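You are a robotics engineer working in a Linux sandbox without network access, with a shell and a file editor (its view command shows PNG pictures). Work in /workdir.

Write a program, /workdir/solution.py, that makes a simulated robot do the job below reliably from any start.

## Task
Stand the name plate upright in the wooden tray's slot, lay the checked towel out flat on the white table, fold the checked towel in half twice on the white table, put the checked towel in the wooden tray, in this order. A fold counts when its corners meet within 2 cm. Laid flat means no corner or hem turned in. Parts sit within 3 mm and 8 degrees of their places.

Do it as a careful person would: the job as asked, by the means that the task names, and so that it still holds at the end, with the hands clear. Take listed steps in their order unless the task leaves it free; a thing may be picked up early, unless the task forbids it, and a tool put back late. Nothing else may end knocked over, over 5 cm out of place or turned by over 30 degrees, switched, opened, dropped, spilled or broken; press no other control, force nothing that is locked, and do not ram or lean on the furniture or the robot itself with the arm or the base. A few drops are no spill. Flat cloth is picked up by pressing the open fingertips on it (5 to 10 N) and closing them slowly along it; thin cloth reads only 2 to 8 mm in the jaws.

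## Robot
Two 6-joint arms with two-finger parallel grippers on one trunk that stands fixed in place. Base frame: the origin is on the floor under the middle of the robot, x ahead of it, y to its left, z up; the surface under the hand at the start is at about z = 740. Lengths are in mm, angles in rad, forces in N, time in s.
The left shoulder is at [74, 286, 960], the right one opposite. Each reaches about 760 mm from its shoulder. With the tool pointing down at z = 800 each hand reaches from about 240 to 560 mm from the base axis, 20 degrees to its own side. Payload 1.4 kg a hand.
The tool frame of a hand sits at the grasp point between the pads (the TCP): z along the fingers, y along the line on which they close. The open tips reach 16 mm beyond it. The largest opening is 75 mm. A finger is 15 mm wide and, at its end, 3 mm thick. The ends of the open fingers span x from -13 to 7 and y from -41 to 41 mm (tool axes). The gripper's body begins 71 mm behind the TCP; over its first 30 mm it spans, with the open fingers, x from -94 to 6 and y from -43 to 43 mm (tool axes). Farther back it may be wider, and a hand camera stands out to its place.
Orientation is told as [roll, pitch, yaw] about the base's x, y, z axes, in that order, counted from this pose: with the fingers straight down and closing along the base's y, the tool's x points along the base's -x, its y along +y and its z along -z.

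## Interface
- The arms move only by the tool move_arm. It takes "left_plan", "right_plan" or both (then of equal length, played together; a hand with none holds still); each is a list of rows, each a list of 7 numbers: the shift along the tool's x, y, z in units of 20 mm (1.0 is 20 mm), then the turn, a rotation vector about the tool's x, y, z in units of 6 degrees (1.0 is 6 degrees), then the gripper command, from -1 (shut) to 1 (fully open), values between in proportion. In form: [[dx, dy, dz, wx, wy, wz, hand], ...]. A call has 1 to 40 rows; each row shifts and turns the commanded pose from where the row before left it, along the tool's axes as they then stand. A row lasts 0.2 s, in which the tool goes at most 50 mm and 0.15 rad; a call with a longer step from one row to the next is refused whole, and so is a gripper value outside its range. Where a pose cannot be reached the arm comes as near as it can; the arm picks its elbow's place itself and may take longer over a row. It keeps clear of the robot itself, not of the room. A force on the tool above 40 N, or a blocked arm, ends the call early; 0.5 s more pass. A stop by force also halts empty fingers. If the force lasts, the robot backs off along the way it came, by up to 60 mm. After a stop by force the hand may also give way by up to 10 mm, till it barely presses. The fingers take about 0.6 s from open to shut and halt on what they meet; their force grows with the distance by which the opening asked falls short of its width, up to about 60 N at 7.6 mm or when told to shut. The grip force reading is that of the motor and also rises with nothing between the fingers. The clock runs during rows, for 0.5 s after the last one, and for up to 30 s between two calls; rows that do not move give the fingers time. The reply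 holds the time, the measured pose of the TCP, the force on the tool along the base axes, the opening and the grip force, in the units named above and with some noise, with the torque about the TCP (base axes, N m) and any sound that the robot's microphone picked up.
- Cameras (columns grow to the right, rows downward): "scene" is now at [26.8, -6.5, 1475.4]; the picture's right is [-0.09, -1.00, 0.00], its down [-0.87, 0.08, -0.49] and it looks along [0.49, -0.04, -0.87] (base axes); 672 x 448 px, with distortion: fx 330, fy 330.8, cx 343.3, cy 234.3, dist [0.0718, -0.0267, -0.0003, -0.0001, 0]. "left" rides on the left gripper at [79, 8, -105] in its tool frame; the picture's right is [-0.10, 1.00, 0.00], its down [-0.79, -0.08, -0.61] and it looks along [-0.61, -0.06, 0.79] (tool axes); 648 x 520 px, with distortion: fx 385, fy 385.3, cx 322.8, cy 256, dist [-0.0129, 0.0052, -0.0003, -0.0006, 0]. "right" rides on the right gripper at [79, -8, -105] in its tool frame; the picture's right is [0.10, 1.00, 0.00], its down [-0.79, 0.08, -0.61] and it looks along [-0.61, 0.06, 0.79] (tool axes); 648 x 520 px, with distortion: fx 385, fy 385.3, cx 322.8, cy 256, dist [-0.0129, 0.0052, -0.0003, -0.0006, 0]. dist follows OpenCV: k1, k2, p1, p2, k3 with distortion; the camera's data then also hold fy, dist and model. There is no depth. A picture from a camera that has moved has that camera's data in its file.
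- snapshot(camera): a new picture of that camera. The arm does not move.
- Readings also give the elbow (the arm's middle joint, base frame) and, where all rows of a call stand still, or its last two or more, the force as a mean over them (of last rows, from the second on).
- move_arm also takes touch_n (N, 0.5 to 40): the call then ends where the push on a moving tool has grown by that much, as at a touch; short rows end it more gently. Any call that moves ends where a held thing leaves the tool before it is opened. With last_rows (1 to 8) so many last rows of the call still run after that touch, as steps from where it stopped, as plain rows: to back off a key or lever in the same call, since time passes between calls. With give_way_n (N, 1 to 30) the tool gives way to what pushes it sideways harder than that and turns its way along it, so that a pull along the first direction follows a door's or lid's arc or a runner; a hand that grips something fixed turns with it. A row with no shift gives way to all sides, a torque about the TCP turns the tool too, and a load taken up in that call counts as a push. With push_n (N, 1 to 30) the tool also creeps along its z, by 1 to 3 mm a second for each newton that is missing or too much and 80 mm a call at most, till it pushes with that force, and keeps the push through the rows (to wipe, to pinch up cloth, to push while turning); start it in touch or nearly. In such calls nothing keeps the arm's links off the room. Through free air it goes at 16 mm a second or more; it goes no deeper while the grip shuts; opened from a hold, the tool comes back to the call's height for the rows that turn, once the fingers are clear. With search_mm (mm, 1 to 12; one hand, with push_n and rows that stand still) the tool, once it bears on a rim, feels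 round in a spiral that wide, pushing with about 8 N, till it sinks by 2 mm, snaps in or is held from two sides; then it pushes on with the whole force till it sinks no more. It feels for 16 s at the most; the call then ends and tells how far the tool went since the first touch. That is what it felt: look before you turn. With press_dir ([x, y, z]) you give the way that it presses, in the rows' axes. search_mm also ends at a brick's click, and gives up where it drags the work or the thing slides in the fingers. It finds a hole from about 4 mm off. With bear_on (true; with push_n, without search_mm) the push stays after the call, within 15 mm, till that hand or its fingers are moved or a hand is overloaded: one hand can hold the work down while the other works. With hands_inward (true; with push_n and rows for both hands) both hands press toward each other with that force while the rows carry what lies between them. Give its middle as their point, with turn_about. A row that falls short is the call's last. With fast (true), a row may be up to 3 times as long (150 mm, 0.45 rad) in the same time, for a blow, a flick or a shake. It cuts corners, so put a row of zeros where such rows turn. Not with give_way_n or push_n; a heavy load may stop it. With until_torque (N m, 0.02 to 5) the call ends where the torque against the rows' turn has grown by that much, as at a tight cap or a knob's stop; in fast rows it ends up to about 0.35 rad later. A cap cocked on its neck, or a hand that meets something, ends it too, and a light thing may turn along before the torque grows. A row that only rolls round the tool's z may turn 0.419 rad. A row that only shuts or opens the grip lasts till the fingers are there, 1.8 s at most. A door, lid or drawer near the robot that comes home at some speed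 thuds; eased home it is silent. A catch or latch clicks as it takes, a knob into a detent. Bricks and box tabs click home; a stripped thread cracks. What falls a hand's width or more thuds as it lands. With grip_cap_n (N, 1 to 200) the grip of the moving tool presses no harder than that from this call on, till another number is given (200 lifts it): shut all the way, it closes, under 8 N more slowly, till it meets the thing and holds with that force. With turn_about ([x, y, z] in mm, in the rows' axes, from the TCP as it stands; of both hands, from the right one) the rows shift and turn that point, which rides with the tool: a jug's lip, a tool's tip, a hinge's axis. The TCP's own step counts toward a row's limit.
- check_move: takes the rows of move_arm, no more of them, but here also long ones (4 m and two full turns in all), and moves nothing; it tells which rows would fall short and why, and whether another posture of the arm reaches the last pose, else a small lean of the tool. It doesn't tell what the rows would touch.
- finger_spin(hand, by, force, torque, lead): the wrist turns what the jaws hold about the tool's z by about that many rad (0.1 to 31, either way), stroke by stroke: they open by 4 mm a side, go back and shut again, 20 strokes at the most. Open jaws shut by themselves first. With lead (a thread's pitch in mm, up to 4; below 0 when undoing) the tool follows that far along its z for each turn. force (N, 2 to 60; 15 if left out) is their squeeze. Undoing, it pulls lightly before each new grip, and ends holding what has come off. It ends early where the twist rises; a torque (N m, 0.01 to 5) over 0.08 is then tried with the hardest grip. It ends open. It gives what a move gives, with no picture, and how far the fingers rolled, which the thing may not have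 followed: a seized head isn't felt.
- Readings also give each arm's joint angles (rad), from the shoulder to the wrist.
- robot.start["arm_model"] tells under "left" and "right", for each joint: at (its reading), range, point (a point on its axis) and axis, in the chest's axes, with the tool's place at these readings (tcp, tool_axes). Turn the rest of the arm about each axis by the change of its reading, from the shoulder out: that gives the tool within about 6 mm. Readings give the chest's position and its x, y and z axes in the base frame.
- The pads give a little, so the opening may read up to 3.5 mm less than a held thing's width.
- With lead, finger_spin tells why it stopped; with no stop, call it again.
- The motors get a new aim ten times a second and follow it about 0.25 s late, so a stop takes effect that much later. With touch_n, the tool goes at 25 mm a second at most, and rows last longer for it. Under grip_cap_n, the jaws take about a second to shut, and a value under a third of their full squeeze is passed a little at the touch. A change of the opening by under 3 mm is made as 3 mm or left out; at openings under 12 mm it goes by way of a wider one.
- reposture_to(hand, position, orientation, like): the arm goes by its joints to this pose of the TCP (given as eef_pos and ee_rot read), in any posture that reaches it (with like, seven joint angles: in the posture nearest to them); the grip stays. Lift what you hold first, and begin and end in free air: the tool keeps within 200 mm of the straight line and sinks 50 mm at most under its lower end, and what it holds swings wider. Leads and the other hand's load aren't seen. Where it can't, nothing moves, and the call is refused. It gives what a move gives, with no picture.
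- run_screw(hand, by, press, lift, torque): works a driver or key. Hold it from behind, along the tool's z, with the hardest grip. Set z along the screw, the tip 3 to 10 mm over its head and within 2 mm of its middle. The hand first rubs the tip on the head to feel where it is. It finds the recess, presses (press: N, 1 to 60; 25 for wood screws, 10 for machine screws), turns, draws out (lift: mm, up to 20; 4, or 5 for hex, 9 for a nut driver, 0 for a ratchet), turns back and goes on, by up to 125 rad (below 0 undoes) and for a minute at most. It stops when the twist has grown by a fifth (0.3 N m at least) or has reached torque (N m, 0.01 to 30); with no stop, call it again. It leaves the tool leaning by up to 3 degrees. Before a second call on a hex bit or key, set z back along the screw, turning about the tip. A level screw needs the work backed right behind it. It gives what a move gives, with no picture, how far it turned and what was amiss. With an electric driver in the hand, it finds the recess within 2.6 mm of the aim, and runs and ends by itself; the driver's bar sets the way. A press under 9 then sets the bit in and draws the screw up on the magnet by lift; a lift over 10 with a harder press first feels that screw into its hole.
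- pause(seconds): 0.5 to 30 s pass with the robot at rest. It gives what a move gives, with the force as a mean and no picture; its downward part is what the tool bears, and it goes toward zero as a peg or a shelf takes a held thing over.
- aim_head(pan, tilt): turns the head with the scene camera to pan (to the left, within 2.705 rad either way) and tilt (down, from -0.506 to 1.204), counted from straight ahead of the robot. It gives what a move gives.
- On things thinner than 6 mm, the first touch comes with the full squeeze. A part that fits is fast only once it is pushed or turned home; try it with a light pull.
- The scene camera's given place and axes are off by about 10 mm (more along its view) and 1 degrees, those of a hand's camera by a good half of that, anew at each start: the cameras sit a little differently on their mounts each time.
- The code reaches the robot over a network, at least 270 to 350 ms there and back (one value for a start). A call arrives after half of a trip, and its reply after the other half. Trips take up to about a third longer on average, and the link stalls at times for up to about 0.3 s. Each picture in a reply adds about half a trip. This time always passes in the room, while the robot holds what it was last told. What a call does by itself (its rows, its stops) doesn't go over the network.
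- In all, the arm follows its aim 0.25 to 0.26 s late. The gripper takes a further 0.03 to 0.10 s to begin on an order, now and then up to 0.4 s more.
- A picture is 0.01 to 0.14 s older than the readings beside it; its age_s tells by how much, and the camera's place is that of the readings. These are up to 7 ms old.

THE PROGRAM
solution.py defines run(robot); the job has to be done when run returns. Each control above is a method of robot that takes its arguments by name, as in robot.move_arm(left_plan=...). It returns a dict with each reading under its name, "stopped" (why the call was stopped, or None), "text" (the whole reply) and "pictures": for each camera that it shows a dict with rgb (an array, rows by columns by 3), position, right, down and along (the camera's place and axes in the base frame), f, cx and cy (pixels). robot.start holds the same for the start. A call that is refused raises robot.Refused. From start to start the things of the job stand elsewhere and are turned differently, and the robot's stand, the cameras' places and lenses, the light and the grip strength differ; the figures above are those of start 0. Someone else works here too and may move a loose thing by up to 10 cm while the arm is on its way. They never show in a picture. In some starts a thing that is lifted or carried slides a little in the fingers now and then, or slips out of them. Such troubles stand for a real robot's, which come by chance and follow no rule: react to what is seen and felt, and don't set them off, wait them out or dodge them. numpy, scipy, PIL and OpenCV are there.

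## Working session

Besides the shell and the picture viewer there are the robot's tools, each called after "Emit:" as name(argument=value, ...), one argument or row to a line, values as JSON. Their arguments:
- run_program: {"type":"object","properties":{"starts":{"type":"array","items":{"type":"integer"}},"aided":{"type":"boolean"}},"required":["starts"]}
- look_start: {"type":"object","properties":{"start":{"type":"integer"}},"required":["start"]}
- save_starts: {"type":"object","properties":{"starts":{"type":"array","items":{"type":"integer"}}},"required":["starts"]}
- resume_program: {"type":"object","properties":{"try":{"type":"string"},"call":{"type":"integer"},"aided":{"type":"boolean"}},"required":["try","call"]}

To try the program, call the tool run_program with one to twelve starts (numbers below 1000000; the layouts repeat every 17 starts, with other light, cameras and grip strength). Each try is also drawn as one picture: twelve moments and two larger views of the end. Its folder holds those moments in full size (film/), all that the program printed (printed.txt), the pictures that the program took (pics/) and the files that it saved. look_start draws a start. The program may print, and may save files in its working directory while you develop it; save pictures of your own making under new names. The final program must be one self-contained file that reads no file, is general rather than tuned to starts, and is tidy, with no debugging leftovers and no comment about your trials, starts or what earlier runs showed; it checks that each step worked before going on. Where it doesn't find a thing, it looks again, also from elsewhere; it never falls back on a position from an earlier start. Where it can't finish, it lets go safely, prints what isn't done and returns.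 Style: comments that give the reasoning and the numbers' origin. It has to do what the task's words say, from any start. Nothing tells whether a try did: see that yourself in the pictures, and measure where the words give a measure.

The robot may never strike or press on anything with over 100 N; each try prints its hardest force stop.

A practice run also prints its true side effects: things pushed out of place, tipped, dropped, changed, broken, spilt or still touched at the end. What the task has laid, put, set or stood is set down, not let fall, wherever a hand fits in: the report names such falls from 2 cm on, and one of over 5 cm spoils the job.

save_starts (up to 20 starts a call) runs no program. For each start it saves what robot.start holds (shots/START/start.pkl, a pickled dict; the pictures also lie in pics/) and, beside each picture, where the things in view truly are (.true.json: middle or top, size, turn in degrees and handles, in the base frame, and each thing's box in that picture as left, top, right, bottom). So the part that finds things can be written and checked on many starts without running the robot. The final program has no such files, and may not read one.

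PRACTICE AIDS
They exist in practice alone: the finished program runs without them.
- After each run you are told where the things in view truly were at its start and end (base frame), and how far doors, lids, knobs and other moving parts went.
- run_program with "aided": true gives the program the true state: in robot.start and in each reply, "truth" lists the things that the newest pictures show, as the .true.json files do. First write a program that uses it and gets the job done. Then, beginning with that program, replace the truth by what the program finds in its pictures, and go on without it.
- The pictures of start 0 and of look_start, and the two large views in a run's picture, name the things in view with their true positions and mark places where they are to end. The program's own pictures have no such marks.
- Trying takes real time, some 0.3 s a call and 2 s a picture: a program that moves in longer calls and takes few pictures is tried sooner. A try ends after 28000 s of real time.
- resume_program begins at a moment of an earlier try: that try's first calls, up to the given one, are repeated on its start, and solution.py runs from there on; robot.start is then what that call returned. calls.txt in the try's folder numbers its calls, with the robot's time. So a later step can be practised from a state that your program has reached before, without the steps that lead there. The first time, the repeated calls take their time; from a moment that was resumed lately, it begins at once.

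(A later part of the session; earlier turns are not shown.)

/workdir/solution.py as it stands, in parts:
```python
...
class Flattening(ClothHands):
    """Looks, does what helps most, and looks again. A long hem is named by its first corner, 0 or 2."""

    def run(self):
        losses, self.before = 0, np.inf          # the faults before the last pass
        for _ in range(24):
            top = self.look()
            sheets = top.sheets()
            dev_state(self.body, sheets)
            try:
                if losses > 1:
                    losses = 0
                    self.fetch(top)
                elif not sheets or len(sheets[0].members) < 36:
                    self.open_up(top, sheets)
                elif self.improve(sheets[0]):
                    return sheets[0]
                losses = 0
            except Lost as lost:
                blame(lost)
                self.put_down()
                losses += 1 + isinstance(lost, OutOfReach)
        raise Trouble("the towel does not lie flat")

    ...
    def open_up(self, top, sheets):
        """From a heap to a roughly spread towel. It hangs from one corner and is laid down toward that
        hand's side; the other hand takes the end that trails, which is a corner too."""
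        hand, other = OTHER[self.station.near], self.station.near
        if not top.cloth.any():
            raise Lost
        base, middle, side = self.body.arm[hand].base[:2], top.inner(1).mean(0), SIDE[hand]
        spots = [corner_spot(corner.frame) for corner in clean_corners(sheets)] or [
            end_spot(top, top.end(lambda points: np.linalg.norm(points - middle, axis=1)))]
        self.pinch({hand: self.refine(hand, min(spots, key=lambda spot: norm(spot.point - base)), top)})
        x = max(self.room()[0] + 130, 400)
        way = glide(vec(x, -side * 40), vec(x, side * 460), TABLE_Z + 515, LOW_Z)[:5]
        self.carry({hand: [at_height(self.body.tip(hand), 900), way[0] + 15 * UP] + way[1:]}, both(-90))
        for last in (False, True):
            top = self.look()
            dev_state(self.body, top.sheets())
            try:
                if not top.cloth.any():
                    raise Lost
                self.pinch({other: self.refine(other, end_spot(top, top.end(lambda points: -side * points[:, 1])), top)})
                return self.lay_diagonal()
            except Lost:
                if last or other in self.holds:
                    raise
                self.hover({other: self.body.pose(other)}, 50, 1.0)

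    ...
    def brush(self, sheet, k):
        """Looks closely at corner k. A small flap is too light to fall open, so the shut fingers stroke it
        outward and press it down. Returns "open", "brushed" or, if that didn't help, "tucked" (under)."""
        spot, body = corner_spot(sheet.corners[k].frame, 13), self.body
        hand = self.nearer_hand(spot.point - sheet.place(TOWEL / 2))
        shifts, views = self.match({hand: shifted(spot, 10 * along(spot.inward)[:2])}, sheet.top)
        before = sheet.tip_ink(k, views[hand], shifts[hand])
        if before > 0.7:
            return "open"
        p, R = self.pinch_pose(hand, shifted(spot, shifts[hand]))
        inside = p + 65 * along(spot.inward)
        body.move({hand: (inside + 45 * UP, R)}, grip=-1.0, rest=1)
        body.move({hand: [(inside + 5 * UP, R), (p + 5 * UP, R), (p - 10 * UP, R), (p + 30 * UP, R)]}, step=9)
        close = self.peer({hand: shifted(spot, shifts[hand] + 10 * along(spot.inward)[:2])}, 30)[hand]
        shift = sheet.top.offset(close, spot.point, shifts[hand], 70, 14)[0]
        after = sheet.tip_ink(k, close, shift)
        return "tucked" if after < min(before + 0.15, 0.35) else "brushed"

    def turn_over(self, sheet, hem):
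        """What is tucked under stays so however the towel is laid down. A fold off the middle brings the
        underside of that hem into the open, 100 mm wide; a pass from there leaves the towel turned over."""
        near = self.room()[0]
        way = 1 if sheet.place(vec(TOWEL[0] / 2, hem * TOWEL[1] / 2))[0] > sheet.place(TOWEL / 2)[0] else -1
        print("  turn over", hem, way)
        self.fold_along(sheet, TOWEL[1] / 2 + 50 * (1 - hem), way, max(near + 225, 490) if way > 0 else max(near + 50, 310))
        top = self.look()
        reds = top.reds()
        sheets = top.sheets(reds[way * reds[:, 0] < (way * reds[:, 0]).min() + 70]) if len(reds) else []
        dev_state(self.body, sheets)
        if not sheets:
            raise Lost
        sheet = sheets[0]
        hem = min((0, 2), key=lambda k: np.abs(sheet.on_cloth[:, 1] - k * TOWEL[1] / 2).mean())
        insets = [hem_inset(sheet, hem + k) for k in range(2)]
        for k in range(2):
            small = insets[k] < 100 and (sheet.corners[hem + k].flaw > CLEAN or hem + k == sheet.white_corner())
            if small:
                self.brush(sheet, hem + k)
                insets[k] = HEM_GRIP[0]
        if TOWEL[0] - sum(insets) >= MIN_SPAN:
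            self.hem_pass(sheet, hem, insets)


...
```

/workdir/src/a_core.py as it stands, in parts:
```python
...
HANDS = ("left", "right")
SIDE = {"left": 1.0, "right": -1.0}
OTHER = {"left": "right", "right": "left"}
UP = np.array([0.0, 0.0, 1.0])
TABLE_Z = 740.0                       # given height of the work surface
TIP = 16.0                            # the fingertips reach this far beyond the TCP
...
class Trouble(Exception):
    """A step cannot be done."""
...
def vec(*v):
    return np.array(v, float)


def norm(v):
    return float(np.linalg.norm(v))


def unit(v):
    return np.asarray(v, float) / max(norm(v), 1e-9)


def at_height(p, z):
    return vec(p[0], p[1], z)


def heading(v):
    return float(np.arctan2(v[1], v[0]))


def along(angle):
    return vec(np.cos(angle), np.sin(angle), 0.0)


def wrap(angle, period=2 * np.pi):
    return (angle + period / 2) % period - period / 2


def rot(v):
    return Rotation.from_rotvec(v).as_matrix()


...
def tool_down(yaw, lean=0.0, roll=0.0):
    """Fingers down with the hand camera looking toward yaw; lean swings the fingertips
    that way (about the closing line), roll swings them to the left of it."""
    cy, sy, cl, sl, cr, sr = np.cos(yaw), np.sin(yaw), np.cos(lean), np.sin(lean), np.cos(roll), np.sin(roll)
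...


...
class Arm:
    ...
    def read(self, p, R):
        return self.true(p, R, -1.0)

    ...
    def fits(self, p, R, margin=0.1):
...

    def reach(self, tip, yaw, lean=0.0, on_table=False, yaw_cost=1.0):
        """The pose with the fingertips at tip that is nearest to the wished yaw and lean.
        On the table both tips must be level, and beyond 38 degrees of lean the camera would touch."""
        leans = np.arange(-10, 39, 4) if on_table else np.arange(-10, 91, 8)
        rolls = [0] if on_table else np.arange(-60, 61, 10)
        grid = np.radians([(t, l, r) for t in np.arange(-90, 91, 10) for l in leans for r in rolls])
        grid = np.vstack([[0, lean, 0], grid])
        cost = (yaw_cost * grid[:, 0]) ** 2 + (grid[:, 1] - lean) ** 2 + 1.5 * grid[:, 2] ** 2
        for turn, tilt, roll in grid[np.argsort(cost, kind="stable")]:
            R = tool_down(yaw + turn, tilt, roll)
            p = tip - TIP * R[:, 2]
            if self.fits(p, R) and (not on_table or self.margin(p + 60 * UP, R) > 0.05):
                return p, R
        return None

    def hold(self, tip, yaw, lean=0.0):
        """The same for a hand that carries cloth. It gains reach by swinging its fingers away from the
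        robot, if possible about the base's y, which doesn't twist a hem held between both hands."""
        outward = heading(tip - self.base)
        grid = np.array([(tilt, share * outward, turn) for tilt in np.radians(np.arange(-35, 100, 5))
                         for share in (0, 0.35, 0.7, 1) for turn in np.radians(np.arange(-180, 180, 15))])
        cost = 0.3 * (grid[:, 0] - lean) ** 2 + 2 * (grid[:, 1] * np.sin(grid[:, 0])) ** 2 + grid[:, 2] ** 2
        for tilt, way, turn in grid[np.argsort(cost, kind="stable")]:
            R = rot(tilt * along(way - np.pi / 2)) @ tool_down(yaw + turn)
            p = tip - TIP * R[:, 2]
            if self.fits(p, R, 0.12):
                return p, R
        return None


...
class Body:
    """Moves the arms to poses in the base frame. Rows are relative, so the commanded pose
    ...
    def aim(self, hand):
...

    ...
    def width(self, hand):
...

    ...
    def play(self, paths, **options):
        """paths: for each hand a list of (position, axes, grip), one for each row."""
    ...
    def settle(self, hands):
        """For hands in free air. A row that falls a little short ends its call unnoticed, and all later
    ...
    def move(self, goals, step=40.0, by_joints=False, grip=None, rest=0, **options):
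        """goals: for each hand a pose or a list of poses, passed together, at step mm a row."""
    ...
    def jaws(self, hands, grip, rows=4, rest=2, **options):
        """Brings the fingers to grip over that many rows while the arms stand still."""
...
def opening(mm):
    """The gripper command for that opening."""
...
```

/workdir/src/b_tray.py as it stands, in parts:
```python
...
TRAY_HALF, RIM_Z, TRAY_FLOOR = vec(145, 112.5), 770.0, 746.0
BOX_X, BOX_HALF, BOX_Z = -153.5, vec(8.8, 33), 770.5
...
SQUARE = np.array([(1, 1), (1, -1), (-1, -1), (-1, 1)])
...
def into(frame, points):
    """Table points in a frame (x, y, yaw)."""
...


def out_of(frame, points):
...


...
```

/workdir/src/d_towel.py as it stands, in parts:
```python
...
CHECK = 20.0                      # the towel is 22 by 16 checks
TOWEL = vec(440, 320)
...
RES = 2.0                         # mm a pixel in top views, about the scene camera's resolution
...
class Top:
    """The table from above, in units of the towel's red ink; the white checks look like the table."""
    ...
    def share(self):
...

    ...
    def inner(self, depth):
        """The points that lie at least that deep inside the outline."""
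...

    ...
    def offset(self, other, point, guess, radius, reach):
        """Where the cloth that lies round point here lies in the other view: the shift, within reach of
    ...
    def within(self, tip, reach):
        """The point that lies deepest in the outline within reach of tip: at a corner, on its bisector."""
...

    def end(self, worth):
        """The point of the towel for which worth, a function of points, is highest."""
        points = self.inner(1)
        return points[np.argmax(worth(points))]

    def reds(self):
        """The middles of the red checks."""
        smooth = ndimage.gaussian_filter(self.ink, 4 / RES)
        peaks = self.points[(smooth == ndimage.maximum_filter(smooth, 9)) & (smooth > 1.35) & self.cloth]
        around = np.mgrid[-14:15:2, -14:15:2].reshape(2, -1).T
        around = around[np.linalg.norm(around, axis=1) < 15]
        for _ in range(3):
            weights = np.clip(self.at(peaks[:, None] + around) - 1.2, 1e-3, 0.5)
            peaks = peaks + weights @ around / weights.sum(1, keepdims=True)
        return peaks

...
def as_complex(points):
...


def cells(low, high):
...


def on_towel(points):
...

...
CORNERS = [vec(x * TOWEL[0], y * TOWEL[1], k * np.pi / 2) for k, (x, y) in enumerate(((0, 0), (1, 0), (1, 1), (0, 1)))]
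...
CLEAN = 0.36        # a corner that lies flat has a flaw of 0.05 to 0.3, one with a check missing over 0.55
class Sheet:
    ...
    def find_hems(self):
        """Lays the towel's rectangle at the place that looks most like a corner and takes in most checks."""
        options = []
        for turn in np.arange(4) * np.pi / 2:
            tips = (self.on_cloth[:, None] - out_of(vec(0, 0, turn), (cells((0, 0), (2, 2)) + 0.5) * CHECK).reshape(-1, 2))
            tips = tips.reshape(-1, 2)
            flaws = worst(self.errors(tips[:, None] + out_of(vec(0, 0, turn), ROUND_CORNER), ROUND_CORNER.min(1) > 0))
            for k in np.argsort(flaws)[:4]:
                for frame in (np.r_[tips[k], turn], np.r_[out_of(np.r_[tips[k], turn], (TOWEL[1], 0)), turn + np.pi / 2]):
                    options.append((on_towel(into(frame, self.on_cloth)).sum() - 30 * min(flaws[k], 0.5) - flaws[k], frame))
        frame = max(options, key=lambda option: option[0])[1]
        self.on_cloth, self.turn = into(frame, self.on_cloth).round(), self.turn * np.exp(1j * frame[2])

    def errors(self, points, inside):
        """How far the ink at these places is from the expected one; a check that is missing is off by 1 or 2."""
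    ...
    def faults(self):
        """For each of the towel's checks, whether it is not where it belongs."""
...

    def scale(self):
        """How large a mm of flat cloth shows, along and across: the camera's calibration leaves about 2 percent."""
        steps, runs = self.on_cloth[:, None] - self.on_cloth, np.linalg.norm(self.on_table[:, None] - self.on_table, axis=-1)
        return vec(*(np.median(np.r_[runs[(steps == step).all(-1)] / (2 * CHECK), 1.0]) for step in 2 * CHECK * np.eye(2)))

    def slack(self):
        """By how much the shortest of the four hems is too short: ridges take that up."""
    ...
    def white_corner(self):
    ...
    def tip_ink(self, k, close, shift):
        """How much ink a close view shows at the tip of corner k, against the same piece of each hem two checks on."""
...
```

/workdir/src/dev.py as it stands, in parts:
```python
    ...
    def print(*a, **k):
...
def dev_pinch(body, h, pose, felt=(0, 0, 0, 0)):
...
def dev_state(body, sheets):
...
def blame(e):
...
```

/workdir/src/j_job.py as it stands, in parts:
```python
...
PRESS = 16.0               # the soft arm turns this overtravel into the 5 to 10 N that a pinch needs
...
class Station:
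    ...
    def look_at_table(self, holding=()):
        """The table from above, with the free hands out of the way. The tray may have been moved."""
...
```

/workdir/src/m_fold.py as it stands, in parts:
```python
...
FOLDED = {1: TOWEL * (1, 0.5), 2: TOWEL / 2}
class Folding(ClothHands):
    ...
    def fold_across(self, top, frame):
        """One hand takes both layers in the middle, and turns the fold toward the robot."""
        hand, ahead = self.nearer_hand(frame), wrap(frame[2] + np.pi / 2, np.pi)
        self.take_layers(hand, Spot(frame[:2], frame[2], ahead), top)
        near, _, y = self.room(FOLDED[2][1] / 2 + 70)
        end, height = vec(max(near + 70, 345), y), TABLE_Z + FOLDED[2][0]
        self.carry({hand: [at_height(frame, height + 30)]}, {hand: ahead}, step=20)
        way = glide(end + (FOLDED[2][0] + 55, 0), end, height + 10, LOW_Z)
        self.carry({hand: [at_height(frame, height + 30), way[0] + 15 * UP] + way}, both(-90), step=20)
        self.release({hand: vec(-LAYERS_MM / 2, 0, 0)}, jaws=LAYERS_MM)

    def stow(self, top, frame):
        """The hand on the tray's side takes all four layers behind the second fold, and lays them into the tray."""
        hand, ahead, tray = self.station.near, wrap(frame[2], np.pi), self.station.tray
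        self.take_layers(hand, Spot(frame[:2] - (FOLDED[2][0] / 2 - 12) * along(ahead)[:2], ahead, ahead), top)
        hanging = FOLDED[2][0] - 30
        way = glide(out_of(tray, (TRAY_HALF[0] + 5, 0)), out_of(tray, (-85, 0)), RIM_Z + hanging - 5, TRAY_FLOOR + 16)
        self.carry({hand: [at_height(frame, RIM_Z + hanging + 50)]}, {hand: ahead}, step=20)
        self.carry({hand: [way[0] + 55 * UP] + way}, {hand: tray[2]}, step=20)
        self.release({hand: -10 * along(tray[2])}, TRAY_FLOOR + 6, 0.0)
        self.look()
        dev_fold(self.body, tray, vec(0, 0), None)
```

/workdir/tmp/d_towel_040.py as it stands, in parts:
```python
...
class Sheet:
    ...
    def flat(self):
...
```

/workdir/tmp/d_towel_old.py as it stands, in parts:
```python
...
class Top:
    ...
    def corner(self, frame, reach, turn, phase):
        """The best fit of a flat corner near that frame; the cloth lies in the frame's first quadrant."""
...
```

View /workdir/tmp/v.png

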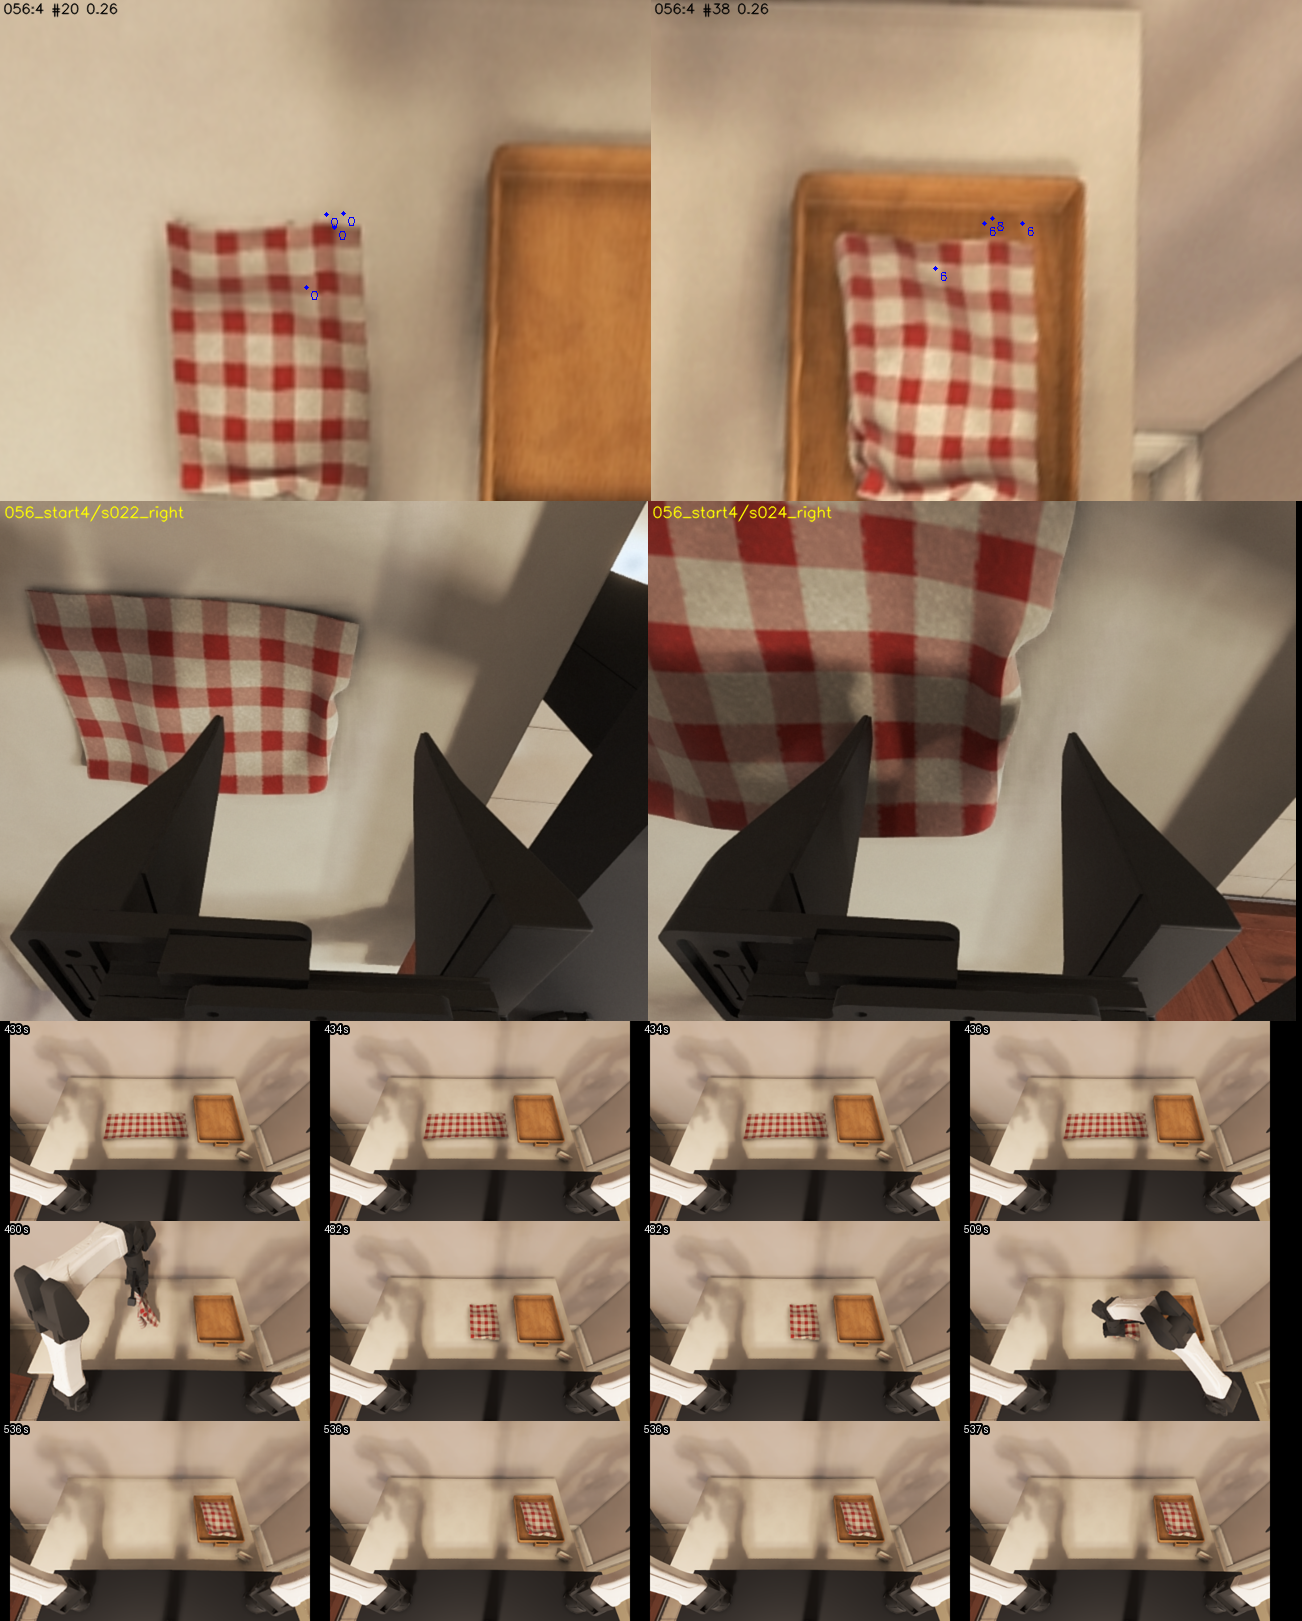

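```bash
cd /workdir && cp src/k_cloth.py tmp/k_052.py && cp src/l_flat.py tmp/l_052.py && cp src/m_fold.py tmp/m_052.py
python - <<'E'
def sub(f,a,b):
    s=open(f).read(); assert s.count(a)==1,(f,a,s.count(a)); open(f,'w').write(s.replace(a,b))
f='src/a_core.py'
sub(f,'''    def reach(self, tip, yaw, lean=0.0, on_table=False, yaw_cost=1.0):
        """The pose with the fingertips at tip that is nearest to the wished yaw and lean.
        On the table both tips must be level, and beyond 38 degrees of lean the camera would touch."""
        leans = np.arange(-10, 39, 4) if on_table else np.arange(-10, 91, 8)
        rolls = [0] if on_table else np.arange(-60, 61, 10)
        grid = np.radians([(t, l, r) for t in np.arange(-90, 91, 10) for l in leans for r in rolls])
        grid = np.vstack([[0, lean, 0], grid])
        cost = (yaw_cost * grid[:, 0]) ** 2 + (grid[:, 1] - lean) ** 2 + 1.5 * grid[:, 2] ** 2''','''    def reach(self, tip, yaw, lean=0.0, on_table=False, slew=90):
        """The pose with the fingertips at tip that is nearest to the wished lean and yaw, slew degrees off at the
        most. On the table both tips must be level, and beyond 38 degrees of lean the camera would touch."""
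        leans = np.arange(-22, 39, 4) if on_table else np.arange(-10, 91, 8)
        rolls = [0] if on_table else np.arange(-60, 61, 10)
        grid = np.radians([(t, l, r) for t in np.arange(-slew, slew + 1, 5 if on_table else 10) for l in leans for r in rolls])
        grid = np.vstack([[0, lean, 0], grid])
        cost = (9 if on_table else 1) * grid[:, 0] ** 2 + (grid[:, 1] - lean) ** 2 + 1.5 * grid[:, 2] ** 2''')
sub(f,'''        cost = 0.3 * (grid[:, 0] - lean) ** 2 + 2''','''        cost = 0.3 * grid[:, 0] ** 2 + 2''')
sub(f,'''@ tool_down(yaw + turn)
''','''@ tool_down(yaw + turn, lean)
''')
f='src/d_towel.py'
sub(f,'''    def reds(self):
        """The middles of the red checks."""
        smooth = ndimage.gaussian_filter(self.ink, 4 / RES)
        peaks = self.points[(smooth == ndimage.maximum_filter(smooth, 9)) & (smooth > 1.35) & self.cloth]
''','''    def grain(self, point):
        """The heading of the threads round point, to a quarter turn: the checks' edges run along them."""
        slopes = as_complex(np.stack(np.gradient(ndimage.gaussian_filter(self.ink, 1)), -1))
        slopes = slopes[self.seen & (np.linalg.norm(self.points - point, axis=-1) < 35)]
        return float(np.angle((np.abs(slopes) * np.exp(4j * np.angle(slopes))).sum()) / 4)

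    def reds(self):
        """The middles of the red checks."""
        smooth = ndimage.gaussian_filter(self.ink, 4 / RES)
        peaks = self.points[(smooth == ndimage.maximum_filter(smooth, 9)) & (smooth > 1.35) & self.cloth]
        if not len(peaks):
            return peaks
''')
sub(f,'''                    options.append((on_towel(into(frame, self.on_cloth)).sum() - 30 * min(flaws[k], 0.5) - flaws[k], frame))''','''                    checks = into(frame, self.on_cloth)       # in doubt, the hem that shows more is the long one
                    options.append((on_towel(checks).sum() - 30 * min(flaws[k], 0.5) - flaws[k] + np.ptp(checks[:, 0]) / 1e4, frame))''')
sub(f,'''    def scale(self):''','''    def insets(self, k):
        """How far from its two ends the hem that starts at corner k first lies open for three checks, on bare table."""
        count = int(TOWEL[k % 2] / CHECK)
        checks = (cells((0, -1), (count, 3)) + 0.5) * CHECK
        good = (self.errors(out_of(CORNERS[k], checks), checks[..., 1] > 0) < 0.6).all(1)
        starts = np.flatnonzero(np.convolve(good, np.ones(3), "valid") == 3)
        return CHECK * (vec(starts[0], count - 3 - starts[-1]) if len(starts) else vec(count, count))

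    def scale(self):''')
E
cat > src/k_cloth.py <<'E'


# ---------------------------------------------------------------- handling cloth

PINCH_MM = 44.0          # narrower jaws raise too low a pleat to hold
LAYERS_MM = 60.0         # jaws this wide raise the layers underneath too
HEM_GRIP = vec(14, 32)   # from the side and from the held hem: the sides then hang straight
LOW_Z = TABLE_Z + 15     # fingertips at the end of a lay-down
STRIP_Z = TABLE_Z + 45   # down to here the strip of cloth beyond the fingers hangs free
WIDE_SPAN = 260.0        # upright grippers that face each other need this much,
LEAN_SPAN = 160.0        # and this much if both lean back by LEAN
LEAN = np.radians(22)

# Where to pinch, the heading along which the jaws are to close, and the heading toward the towel's middle.
Spot = namedtuple("Spot", "point closing inward lean", defaults=[0.0])
Hold = namedtuple("Hold", "turn lean")        # turn: the heading toward the towel's middle, counted from the hand's yaw


class Lost(Exception):
    """The towel isn't in the hand, or not where it was seen: look again."""


class OutOfReach(Lost):
    """No pose of the hand gets to that spot."""


def both(angle):
    """A direction for the left hand and its mirror image for the right one."""
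    return {hand: SIDE[hand] * np.radians(angle) for hand in HANDS}


def yaw_of(R):
    return heading(R[:, 1]) - np.pi / 2


def shifted(spot, shift):
    return spot._replace(point=spot.point + shift)


def by_hand(spots):
    return dict(zip(HANDS, sorted(spots, key=lambda spot: -spot.point[1])))


def glide(start, end, high, low):
    """The way of a lay-down. It sinks at 45 degrees and then levels out, so that the hand outruns the cloth it pays out."""
    return [np.r_[start + s * (end - start), low + (high - low) * (1 - s) ** 1.4] for s in np.linspace(0, 1, 8)]


class ClothHands:
    """Pinches, stretches and lays down. The towel is stiff and keeps its creases. So the jaws close along
    its threads (a slanting crease turns a corner in), each hand turns with the cloth it holds, and cloth is
    always laid down trailing, which draws it flat."""

    def __init__(self, station):
        self.station, self.body = station, station.body
        self.holds = {}
        for arm in self.body.arm.values():
            arm.floor = self.floor

    def floor(self, points):
        """The height of the table, the tray, the name plate or the robot's stand, with some room round them."""
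        stand = (points[..., 0] < 170) & (np.abs(points[..., 1]) < 420)
        points = into(self.station.tray, points)
        tray, plate = (np.abs(points) < TRAY_HALF + 25).all(-1), (np.abs(points - (BOX_X, 0)) < (55, 75)).all(-1)
        return np.select([stand, plate, tray], [895, RIM_Z + 35, RIM_Z], TABLE_Z)

    def look(self):
        return self.station.look_at_table(self.holds)

    def room(self, half=TOWEL[0] / 2 + 40):
        """The table's near and far x, and the y nearest to the robot's that has that much free table on both sides."""
        (near, right), (far, left) = self.station.table
        rim = out_of(self.station.tray, TRAY_HALF * SQUARE)[:, 1]
        right, left = (right, rim.min()) if self.station.near == "left" else (rim.max(), left)
        spare = min(half, (left - right) / 2)
        return near, far, float(np.clip(0, right + spare, left - spare))

    def nearer_hand(self, point):
        return "left" if point[1] > 0 else "right"

    def azimuth(self, hand, point):
        return heading(point - self.body.arm[hand].base[:2])

    def pinch_pose(self, hand, spot, slew=20):
        """Of the two yaws that close the jaws that way, the one whose camera looks at the cloth, if the arm allows."""
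        low, high = self.station.table
        wish = heading(along(spot.inward) + 0.3 * along(self.azimuth(hand, spot.point) - SIDE[hand] * 0.5))
        yaw = wish + wrap(spot.closing + np.pi / 2 - wish, np.pi)
        if ((spot.point > low + 20) & (spot.point < high - 60)).all():
            for turn, off in [(0, 10)] + [(np.pi, 10)] * (not spot.lean) + [(0, slew)] + [(np.pi, slew)] * (not spot.lean):
                pose = self.body.arm[hand].reach(at_height(spot.point, TABLE_Z), yaw + turn, spot.lean, True, off)
                if pose is not None:
                    return pose
        raise OutOfReach("%s %s" % (hand, spot.point))

    def within_reach(self, spots):
        try:
            return all([self.pinch_pose(hand, spot) for hand, spot in spots.items()])
        except OutOfReach:
            return False

    def hover(self, poses, height, grip):
        self.body.move({h: (p + height * UP, R) for h, (p, R) in poses.items()}, by_joints=True, grip=grip)
        self.body.settle(poses)

    def peer(self, spots, height):
        """Each hand's own view of its spot from that height; backing off keeps the spot between the fingers."""
        poses = {}
        for hand, spot in spots.items():
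            p, R = self.pinch_pose(hand, spot, 60)
            p, arm = p + height * UP, self.body.arm[hand]
            back = p - 0.6 * (height - 30) * along(yaw_of(R))
            poses[hand] = (back, R) if arm.fits(back, R, 0.05) else (p, R) if arm.fits(p, R, 0.03) else (
                arm.reach(at_height(spot.point, TABLE_Z + height), yaw_of(R)))
            if poses[hand] is None:
                raise OutOfReach
        self.hover(poses, 0, 1.0)
        return {hand: Top(self.body.look(hand), self.station.table, self.station.tray) for hand in spots}

    def match(self, spots, top):
        """The scene camera is off by up to 20 mm, half the pattern's period. So each hand looks for the
        towel's outline from high up, and then for the checks round its spot. Returns the shifts and the close views."""
        shifts = dict.fromkeys(spots, vec(0, 0))
        for height, radius, reach in ((150, 240, 36), (30, 70, 14)):
            views = self.peer({h: shifted(spot, shifts[h]) for h, spot in spots.items()}, height)
            for hand, close in views.items():
                shifts[hand], likeness = top.offset(close, spots[hand].point, shifts[hand], radius, reach)
                if likeness < 0.76:
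                    raise Lost
        return shifts, views

    def take(self, spots, top, jaws=PINCH_MM):
        shifts = self.match(spots, top)[0]
        self.pinch({hand: shifted(spot, shifts[hand]) for hand, spot in spots.items()}, jaws)

    def press_depth(self, hand, p):
        """The arm is the softer the farther it reaches."""
        return PRESS + 0.06 * max(norm((p - self.body.arm[hand].base)[:2]) - 420, -60)

    def level(self, hands):
        """Half a degree of roll puts all the load on one fingertip, which then only drags the cloth. The
        torque (0.15 N m or more) tells which one, so each hand rolls till it turns round."""
        body, sides = self.body, dict.fromkeys(hands, 0)
        for _ in range(5):
            goals = {}
            for hand, before in list(sides.items()):
                p, R = body.aim(hand)
                axis = unit(np.cross(UP, R[:, 1]))
                torque = axis @ body.now[hand + "_moment"]
                print("   level", hand[0], "%.2f" % torque)
                sides[hand] = side = np.sign(torque) * (abs(torque) > 0.08)
                if side:
                    axes = rot(np.radians(0.45 if side == -before else 0.9) * side * axis) @ R
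                    goals[hand] = p + TIP * (R - axes)[:, 2], axes
                if side in (0, -before):
                    del sides[hand]
            if goals:
                body.move(goals, rest=int(bool(sides)))
            if not sides:
                return

    def pinch(self, spots, jaws=PINCH_MM):
        """Presses the open fingertips on the cloth and closes them along it."""
        body = self.body
        poses = {hand: self.pinch_pose(hand, spot, 30) for hand, spot in spots.items()}
        self.hover(poses, np.clip(min(body.tip(hand)[2] for hand in spots) - TABLE_Z - 8, 22, 55), opening(jaws))
        depths = {hand: self.press_depth(hand, p) + 0.4 * (jaws - PINCH_MM) for hand, (p, _) in poses.items()}
        body.move({h: [(p + 12 * UP, R), (p - depths[h] * UP, R)] for h, (p, R) in poses.items()}, step=9, rest=1)
        self.level(poses)
        felt = {h: (np.degrees(body.pose(h)[1][2, 1]), body.pose(h)[1][:, 0] @ body.now[h + "_moment"], body.tip(h)[2] - TABLE_Z, body.now[h + "_wrist_force"][2]) for h in poses}
        if body.jaws(poses, -1.0, rows=int(jaws / 8)):
            body.jaws(poses, -1.0, rows=2)          # a pleat that gives way can end the call early
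        body.move({h: (p + 16 * UP, R) for h, (p, R) in poses.items()}, step=14)
        for hand, (p, R) in poses.items():
            dev_pinch(body, hand, poses[hand], felt[hand])
            if body.width(hand) > 0.5:
                self.holds[hand] = Hold(spots[hand].inward - yaw_of(R), spots[hand].lean)
        if any(hand not in self.holds for hand in spots):
            raise Lost

    def inward(self, hand):
        return yaw_of(self.body.aim(hand)[1]) + self.holds[hand].turn

    def carry(self, ways, step=30):
        """ways: for each hand a list of places for its fingertips, each with the heading that its cloth is to have there."""
        goals = {}
        for hand, way in ways.items():
            turn, lean = self.holds[hand]
            goals[hand] = [self.body.arm[hand].hold(tip, inward - turn, lean) for tip, inward in way]
            if any(pose is None for pose in goals[hand]):
                raise Lost("no hold %s %s" % (hand, way))
        stopped = self.body.move(goals, step=step, by_joints=True)
        if stopped: print("STOP", stopped[:70], {h: self.body.tip(h).round() for h in ways})
        if stopped or any(self.body.width(hand) < 0.3 for hand in ways):
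            raise Lost

    def carry_pair(self, way, span, inward, step=25):
        self.carry({h: [(middle + vec(0, SIDE[h] * span / 2, 0), inward[h]) for middle in way] for h in HANDS}, step)

    def stretch(self, middle, most, inward):
        """Lifts the towel, turns it square to the robot and moves the hands apart till it holds them back; returns that span."""
        body, ways = self.body, {}
        left, right = (body.tip(hand) for hand in HANDS)
        span, turn = min(max(norm(left - right) - 15, WIDE_SPAN), most - 8), heading(left - right) - np.pi / 2
        for hand in HANDS:
            ways[hand] = [(s * middle + (1 - s) * (left + right) / 2 + SIDE[hand] * span / 2 * along(np.pi / 2 + share * turn),
                           self.inward(hand) if share == 1 else inward[hand] + share * turn) for s, share in ((0.25, 1), (0.65, 0.5), (1, 0))]
        self.carry(ways)
        while True:
            lag = sum(SIDE[h] * (body.aim(h)[0] - body.pose(h)[0])[1] for h in HANDS)
            if lag > 12 or span >= most:
                print("  span %.0f lag %.0f" % (span, lag))
                return span - np.clip(lag - 6, 0, 20)
            span = min(span + 22, most)
            self.carry_pair([middle], span, inward)

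    def release(self, slides, level=TABLE_Z, press=1.0, jaws=PINCH_MM):
        """The fingertips open while they press on the table: that spreads the pleat again. Sliding
        meanwhile, they spread it to that side only."""
        body, lands, strokes, ups = self.body, {}, {}, {}
        for hand, slide in slides.items():
            p, R = body.aim(hand)
            p, R = body.arm[hand].reach(at_height(p + TIP * R[:, 2] + slide, level), yaw_of(R),
                                        self.holds.pop(hand).lean, True, 40) or (p + slide, R)
            down = p - press * (self.press_depth(hand, p) - 6) * UP
            lands[hand], ups[hand] = [(p - slide + 8 * UP, R), (down - slide, R)], (p + 60 * UP, R)
            strokes[hand] = [(down - max(1 - s, 0) * slide, R, opening(min(s + 0.2, 1) * (jaws + 8)))
                             for s in np.linspace(0, 1.2, 7)]
        body.move(lands, step=9)
        body.play(strokes)
        body.move(ups, step=15)

    def let_go(self, hands):
        self.release(dict.fromkeys(hands, np.zeros(3)))

    def put_down(self):
        """Lowers whatever the hands still hold to the table and lets go; empty hands rise clear of it."""
        body = self.body
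        self.holds = {hand: hold for hand, hold in self.holds.items() if body.width(hand) > 0.3}
        tips = {hand: body.tip(hand) for hand in self.holds}
        if any(tip[2] > STRIP_Z + 15 for tip in tips.values()):
            near, _, y = self.room()
            shift = vec(max(near + 140, 400), y, 0) - np.mean(list(tips.values()), 0)
            for hand, tip in tips.items():
                tips[hand] = [body.arm[hand].hold(at_height(tip + shift, z), yaw_of(body.aim(hand)[1]), self.holds[hand].lean)
                              for z in (max(tip[2], 1000), STRIP_Z)]
            body.move({hand: way for hand, way in tips.items() if all(way)}, step=25, by_joints=True)
        if self.holds:
            self.let_go(list(self.holds))
        low = {hand: body.pose(hand) for hand in HANDS if body.tip(hand)[2] < STRIP_Z}
        if low:
            self.hover(low, 50, 1.0)

    def fold_along(self, sheet, v, way, end):
        """Both hands lift the towel by the line v mm from its hem 0-1 and lay it down, going away from
        the robot (way = 1) or toward it, with that line at x = end. The part that leads ends underneath."""
        frames = sheet.frames(vec((HEM_GRIP[0], v), (TOWEL[0] - HEM_GRIP[0], v)))
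        self.take(by_hand(Spot(frame[:2], frame[2] + np.pi / 2, frame[2] + turn) for frame, turn in zip(frames, (0, np.pi))), sheet.top)
        y, hanging = self.room()[2], max(v, TOWEL[1] - v)
        span = self.stretch(vec(450, y, TABLE_Z + hanging + 25), TOWEL[0] - 16, both(-90))
        self.carry_pair(glide(vec(end - way * (hanging + 55), y), vec(end, y), TABLE_Z + hanging + 10, LOW_Z), span, both(-90))
        self.release(dict.fromkeys(HANDS, vec(way * PINCH_MM / 2, 0, 0)))
E
cat > src/l_flat.py <<'E'


# ---------------------------------------------------------------- step 2: laying the towel flat

def corner_spot(frame, toward):
    """The grip at a corner, for the one of its two hems that runs more nearly toward that heading."""
    axis = int(np.sin(toward - frame[2] - np.pi / 4) > 0)
    return Spot(out_of(frame, np.roll(HEM_GRIP, axis)), frame[2] + np.pi / 2 * (1 - axis), frame[2] + np.pi / 4)


def clean_corners(sheets):
    return [corner.frame for sheet in sheets for corner in sheet.corners if corner.flaw < CLEAN]


def hem_spots(sheet, k, insets):
    """The two grips on the hem that starts at corner k, and how far apart they are on the cloth.
    A flap that is turned in may reach 30 mm farther than it shows."""
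    first, last = HEM_GRIP[0] + insets + 30 * (insets > 0)
    span = TOWEL[k % 2] - first - last
    frames = sheet.frames(out_of(CORNERS[k], vec((first, HEM_GRIP[1]), (first + span, HEM_GRIP[1])))) + (0, 0, CORNERS[k][2])
    lean = LEAN * (norm(frames[0, :2] - frames[1, :2]) < WIDE_SPAN + 50)
    return [Spot(frame[:2], frame[2] + np.pi / 2, frame[2] + turn, lean)
            for frame, turn in zip(frames, (np.pi / 4, 3 * np.pi / 4))], span


class Flattening(ClothHands):
    """Looks, does what helps most, and looks again."""

    def run(self):
        self.before, self.stalls, fetched = np.inf, 0, False       # before: the faults before the last pass
        for _ in range(30):
            top = self.look()
            sheets = top.sheets()
            dev_state(self.body, sheets)
            try:
                if not top.cloth.any():
                    raise Lost
                if sheets and self.stalls < 2 and (result := self.improve(sheets, fetched)):
                    if result == "flat":
                        return sheets[0]
                else:
                    self.before, self.stalls = np.inf, 0
                    self.open_up(top, sheets, fetched)
                fetched = False
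            except OutOfReach as lost:
                blame(lost)
                self.put_down()
                self.stalls += fetched
                fetched = True
                self.fetch(self.look())
            except Lost as lost:
                blame(lost)
                self.put_down()
                self.stalls += 1
        raise Trouble("the towel does not lie flat")

    def improve(self, sheets, fetched):
        """One step with a towel that shows some of a hem: returns "flat", "tried", or None if there is too little."""
        sheet, near = sheets[0], self.room()[0]
        faults, before, self.before = sheet.faults().sum(), self.before, np.inf
        flawed = {k for k in range(4) if sheet.corners[k].flaw > CLEAN}
        if faults <= 6:
            for k in sorted(flawed | {sheet.white_corner(), (sheet.white_corner() + 2) % 4}):
                state = self.brush(sheet, k)
                if state != "open":
                    self.turn_over(sheet, k - k % 2) if state == "tucked" else self.hem_pass(sheet, k - k % 2, vec(0, 0))
                    return "tried"
            if faults <= 1 + len(flawed) and sheet.slack() < 12:
                if min(corner.frame[0] for corner in sheet.corners) < near:
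                    raise OutOfReach
                return "flat"
        options = []
        for part in sheets[:2]:
            for k in (0, 2):
                insets = part.insets(k)
                spots, span = hem_spots(part, k, insets)
                run = spots[1].point - spots[0].point
                if min(span, norm(run)) >= LEAN_SPAN and abs(run[0]) < 1.4 * abs(run[1]):
                    reached = self.within_reach(by_hand(spots))
                    if reached or not fetched:
                        options.append((span + 50 * reached - 0.1 * spots[0].point[0], part, k, insets))
        if not options:
            return None
        _, part, k, insets = max(options, key=lambda option: option[0])
        print("  hem", k, insets)
        stalled = faults > 0.75 * before
        if stalled and part is sheet and not insets.any():
            self.turn_over(sheet, 2 - k)
        else:
            self.stalls = self.stalls + 1 if stalled else self.stalls * (before == np.inf)
            self.hem_pass(part, k, insets)
            self.before = faults
        return "tried"

    def fetch(self, top):
        """Drags the towel within better reach, or back from over the table's edge. Fingertips that only press leave no crease."""
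        if not top.cloth.any():
            return
        points, (near, _, y) = top.inner(1), self.room()
        middle, front = points.mean(0), points[:, 0].min()
        shift = vec(near + 35 - front if front < near + 8 else max(415 - middle[0], max(near - 30, 245) - front), y - middle[1])
        shift[1] *= min(1, 40 / abs(shift[1] + 1e-9)) if top.share() < 0.45 and abs(shift[1]) < 330 else 1
        print("  fetch", shift)
        point = points[np.linalg.norm(points - middle - 50 * unit(shift), axis=1).argmin()]
        hand = self.nearer_hand(point + shift / 2)
        try:
            poses = [self.pinch_pose(hand, Spot(place, self.azimuth(hand, point) + np.pi / 2, self.azimuth(hand, point)), 60)
                     for place in (point, point + shift)]
        except OutOfReach:
            return
        self.hover({hand: poses[0]}, 60, opening(LAYERS_MM))
        self.body.move({hand: [(p - (self.press_depth(hand, p) - 6) * UP, R) for p, R in poses] +
                        [(poses[1][0] + 60 * UP, poses[1][1])]}, step=12)

    def inspect(self, hand, top, point, inward):
        """Looks closely at an end of the towel. Returns the frame of an open corner there, or None, and the view."""
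        close = self.peer({hand: Spot(point, self.azimuth(hand, point) + np.pi / 2, inward)}, 70)[hand]
        frames = [frame for frame in clean_corners(close.sheets()) if norm(out_of(frame, (28, 28)) - point) < 60]
        return min(frames, key=lambda frame: norm(frame[:2] - point), default=None), close

    def take_end(self, hand, top, ends):
        """Pinches the first of these ends that proves to be an open corner, or else the first within reach."""
        plain = None
        for end in ends:
            point = top.within(end, 40)
            inward = heading(point - end)
            try:
                frame, close = self.inspect(hand, top, point, inward)
            except OutOfReach:
                continue
            if frame is not None:       # the hem whose grip turns the wrist least
                ahead = self.azimuth(hand, point) - SIDE[hand] * 0.3
                print("  corner")
                return self.pinch({hand: corner_spot(frame, ahead if np.cos(ahead - frame[2] - np.pi / 4) > 0 else ahead + np.pi)})
            shift, likeness = top.offset(close, point, vec(0, 0), 70, 18)
            if plain is None and likeness > 0.6:
                plain = Spot(point + shift, inward + wrap(close.grain(point + shift) - inward, np.pi / 2), inward)
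        if plain is None:
            raise OutOfReach
        if not self.within_reach({hand: plain}):
            plain = plain._replace(closing=plain.closing + np.pi / 2)
        self.pinch({hand: plain})

    def open_up(self, top, sheets, fetched):
        """From a heap to a roughly spread towel. It hangs from one corner and is laid down toward that
        hand's side; the other hand takes the end that trails, which is a corner or near one."""
        hand, other = OTHER[self.station.near], self.station.near
        middle, side = top.inner(1).mean(0), SIDE[hand]
        if middle[0] > 475 and not fetched:
            raise OutOfReach
        corners = sorted((frame[:2] for frame in clean_corners(sheets)), key=lambda tip: -side * tip[1])
        self.take_end(hand, top, (corners + top.ends(lambda points: np.linalg.norm(points - middle, axis=1), 3))[:4])
        x = max(self.room()[0] + 130, 400)
        way = glide(vec(x, -side * 40), vec(x, side * 460), TABLE_Z + 515, LOW_Z)[:5]
        self.carry({hand: [(at_height(self.body.tip(hand), 900), self.inward(hand))] +
                    [(tip, -side * np.pi / 2) for tip in [way[0] + 15 * UP] + way[1:]]})
        for last in (False, True):
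            top = self.look()
            dev_state(self.body, top.sheets())
            try:
                if not top.cloth.any():
                    raise Lost
                self.take_end(other, top, top.ends(lambda points: -side * points[:, 1], 1))
                break
            except Lost:
                if last:
                    raise
                self.hover({other: self.body.pose(other)}, 50, 1.0)
        self.spread()
        if self.swap():
            self.spread()
        self.let_go(list(self.holds))

    def spread(self):
        """Stretches what the two hands hold and lays it down so that the free side, which comes out best, is the near one."""
        near, _, y = self.room(norm(TOWEL) / 2 + 15)
        span, end = self.stretch(vec(430, y, 1060), 500, both(-90)), max(near + 330, 565)
        self.carry_pair(glide(vec(end - 335, y), vec(end, y), 1050, TABLE_Z + 35), span, both(-90))

    def swap(self):
        """Held along its diagonal, the towel shows a third corner, from which a hem runs to each hand.
        The hand on the shorter hem then takes that corner instead: now the two hold a long hem."""
        top = self.look()
        sheets = top.sheets()
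        dev_state(self.body, sheets)
        for frame in clean_corners(sheets):
            tips = {hand: into(frame, self.body.tip(hand)) for hand in HANDS}
            if all(-50 < tip.min() < 110 and tip.max() > 170 for tip in tips.values()):
                hand = min(HANDS, key=lambda h: tips[h].max())
                print("  swap", hand, tips)
                self.let_go([hand])
                frame = self.inspect(hand, top, out_of(frame, (28, 28)), frame[2] + np.pi / 4)[0]
                if frame is not None:
                    self.pinch({hand: corner_spot(frame, heading(self.body.tip(OTHER[hand])[:2] - frame[:2]))})
                return frame is not None
        return False

    def hem_pass(self, sheet, k, insets):
        """Lifts the towel by a long hem, so that whatever is turned in can fall open, and lays it down with the
        same face up: going away from the robot (way = 1) if that is the far hem."""
        spots, span = hem_spots(sheet, k, insets)
        hands = by_hand(spots)
        self.take(hands, sheet.top)
        near, far, y = self.room()
        way = 1 if hands["left"] is spots[1] else -1
        inward, y = both(-90 - 45 * way), y + way * (insets[0] - insets[1]) / 2
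        high = TABLE_Z + 17 + min(np.hypot(TOWEL[1] - HEM_GRIP[1], insets.max()), 380)
        span = self.stretch(vec(450, y, high + 15), span + 12, inward)
        end = max(near + 275, 525) if way > 0 else max(near + 80, 325)
        start = end - 330 if way > 0 else min(far - 60, 700)
        self.carry_pair(glide(vec(start, y), vec(end, y), high, STRIP_Z), span, inward)
        self.set_down(vec(way, 0, 0))

    def set_down(self, out):
        """Lets go of a hem. The strip beyond the fingers hangs along them, so they swing
        outward first: it then lands pointing outward instead of being tucked under."""
        body, goals = self.body, {}
        for hand, hold in self.holds.items():
            p, R = body.aim(hand)
            tips = p + TIP * R[:, 2], at_height(p + TIP * R[:, 2] + 13 * out, LOW_Z)
            for tilt in np.radians((35, 25, 15)):
                axes = rot(tilt * np.cross(out, UP)) @ tool_down(yaw_of(R), hold.lean)
                poses = [(tip - TIP * axes[:, 2], axes) for tip in tips]
                if hand not in goals and all(body.arm[hand].fits(*pose) for pose in poses):
                    goals[hand] = poses
        if goals:
            body.move(goals, step=20, by_joints=True)
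        self.release(dict.fromkeys(HANDS, 32 * out))

    def brush(self, sheet, k):
        """Looks closely at corner k. A small flap is too light to fall open, so the shut fingers stroke it
        outward and press it down. Returns "open", "brushed" or, if that didn't help, "tucked" (under)."""
        frame, body = sheet.corners[k].frame, self.body
        inward = frame[2] + np.pi / 4
        spot = Spot(out_of(frame, (16, 16)), inward, inward)
        hand = self.nearer_hand(spot.point - sheet.place(TOWEL / 2))
        shifts, views = self.match({hand: spot}, sheet.top)
        before = sheet.tip_ink(k, views[hand], shifts[hand])
        if before > 0.7:
            return "open"
        p, R = self.pinch_pose(hand, shifted(spot, shifts[hand] - 10 * along(inward)[:2]), 60)
        inside = p + 65 * along(inward)
        body.move({hand: (inside + 45 * UP, R)}, grip=-1.0, rest=1)
        body.move({hand: [(inside + 5 * UP, R), (p + 5 * UP, R), (p - 10 * UP, R), (p + 30 * UP, R)]}, step=9)
        close = self.peer({hand: shifted(spot, shifts[hand])}, 30)[hand]
        after = sheet.tip_ink(k, close, sheet.top.offset(close, spot.point, shifts[hand], 70, 14)[0])
        return "tucked" if after < min(before + 0.15, 0.35) else "brushed"

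    def turn_over(self, sheet, hem):
        """What is tucked under stays so however the towel is laid down. A fold off the middle brings the
        underside of that hem into the open, 100 mm wide; a pass from there leaves the towel turned over."""
        near = self.room()[0]
        way = 1 if sheet.place(vec(TOWEL[0] / 2, hem * TOWEL[1] / 2))[0] > sheet.place(TOWEL / 2)[0] else -1
        print("  turn over", hem, way)
        self.fold_along(sheet, TOWEL[1] / 2 + 50 * (1 - hem), way, max(near + 225, 490) if way > 0 else max(near + 50, 310))
        top = self.look()
        reds = top.reds()
        sheets = top.sheets(reds[way * reds[:, 0] < (way * reds[:, 0]).min() + 70]) if len(reds) else []
        dev_state(self.body, sheets)
        if not sheets:
            raise Lost
        sheet = sheets[0]
        hem = min((0, 2), key=lambda k: np.abs(sheet.on_cloth[:, 1] - k * TOWEL[1] / 2).mean())
        insets = sheet.insets(hem)
        for k in range(2):
            if insets[k] <= 3 * CHECK and (sheet.corners[hem + k].flaw > CLEAN or hem + k == sheet.white_corner()):
                self.brush(sheet, hem + k)
                insets[k] = 0
        if hem_spots(sheet, hem, insets)[1] >= LEAN_SPAN:
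            self.hem_pass(sheet, hem, insets)
E
python - <<'E'
def sub(f,a,b):
    s=open(f).read(); assert s.count(a)==1,(f,a,s.count(a)); open(f,'w').write(s.replace(a,b))
f='/workdir/src/d_towel.py'
sub(f,'''    def end(self, worth):
        """The point of the towel for which worth, a function of points, is highest."""
        points = self.inner(1)
        return points[np.argmax(worth(points))]
''','''    def ends(self, worth, count):
        """The points of the towel, 90 mm or more apart, for which worth, a function of points, is highest."""
        points, found = self.inner(1), []
        while len(points) and len(found) < count:
            found.append(points[np.argmax(worth(points))])
            points = points[np.linalg.norm(points - found[-1], axis=1) > 90]
        return found
''')
f='/workdir/src/m_fold.py'
sub(f,'''        self.carry({hand: [at_height(frame, height + 30)]}, {hand: ahead}, step=20)
        way = glide(end + (FOLDED[2][0] + 55, 0), end, height + 10, LOW_Z)
        self.carry({hand: [at_height(frame, height + 30), way[0] + 15 * UP] + way}, both(-90), step=20)''','''        above, way = at_height(frame, height + 30), glide(end + (FOLDED[2][0] + 55, 0), end, height + 10, LOW_Z)
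        self.carry({hand: [(above, ahead)] + [(tip, -SIDE[hand] * np.pi / 2) for tip in [above, way[0] + 15 * UP] + way]}, step=20)''')
sub(f,'''        self.carry({hand: [at_height(frame, RIM_Z + hanging + 50)]}, {hand: ahead}, step=20)
        self.carry({hand: [way[0] + 55 * UP] + way}, {hand: tray[2]}, step=20)''','''        self.carry({hand: [(at_height(frame, RIM_Z + hanging + 50), ahead)] + [(tip, tray[2]) for tip in [way[0] + 55 * UP] + way]}, step=20)''')
sub(f,'(FOLDED[2][0] / 2 - 12)','(FOLDED[2][0] / 2)')
E
```

```text
(no output)
```

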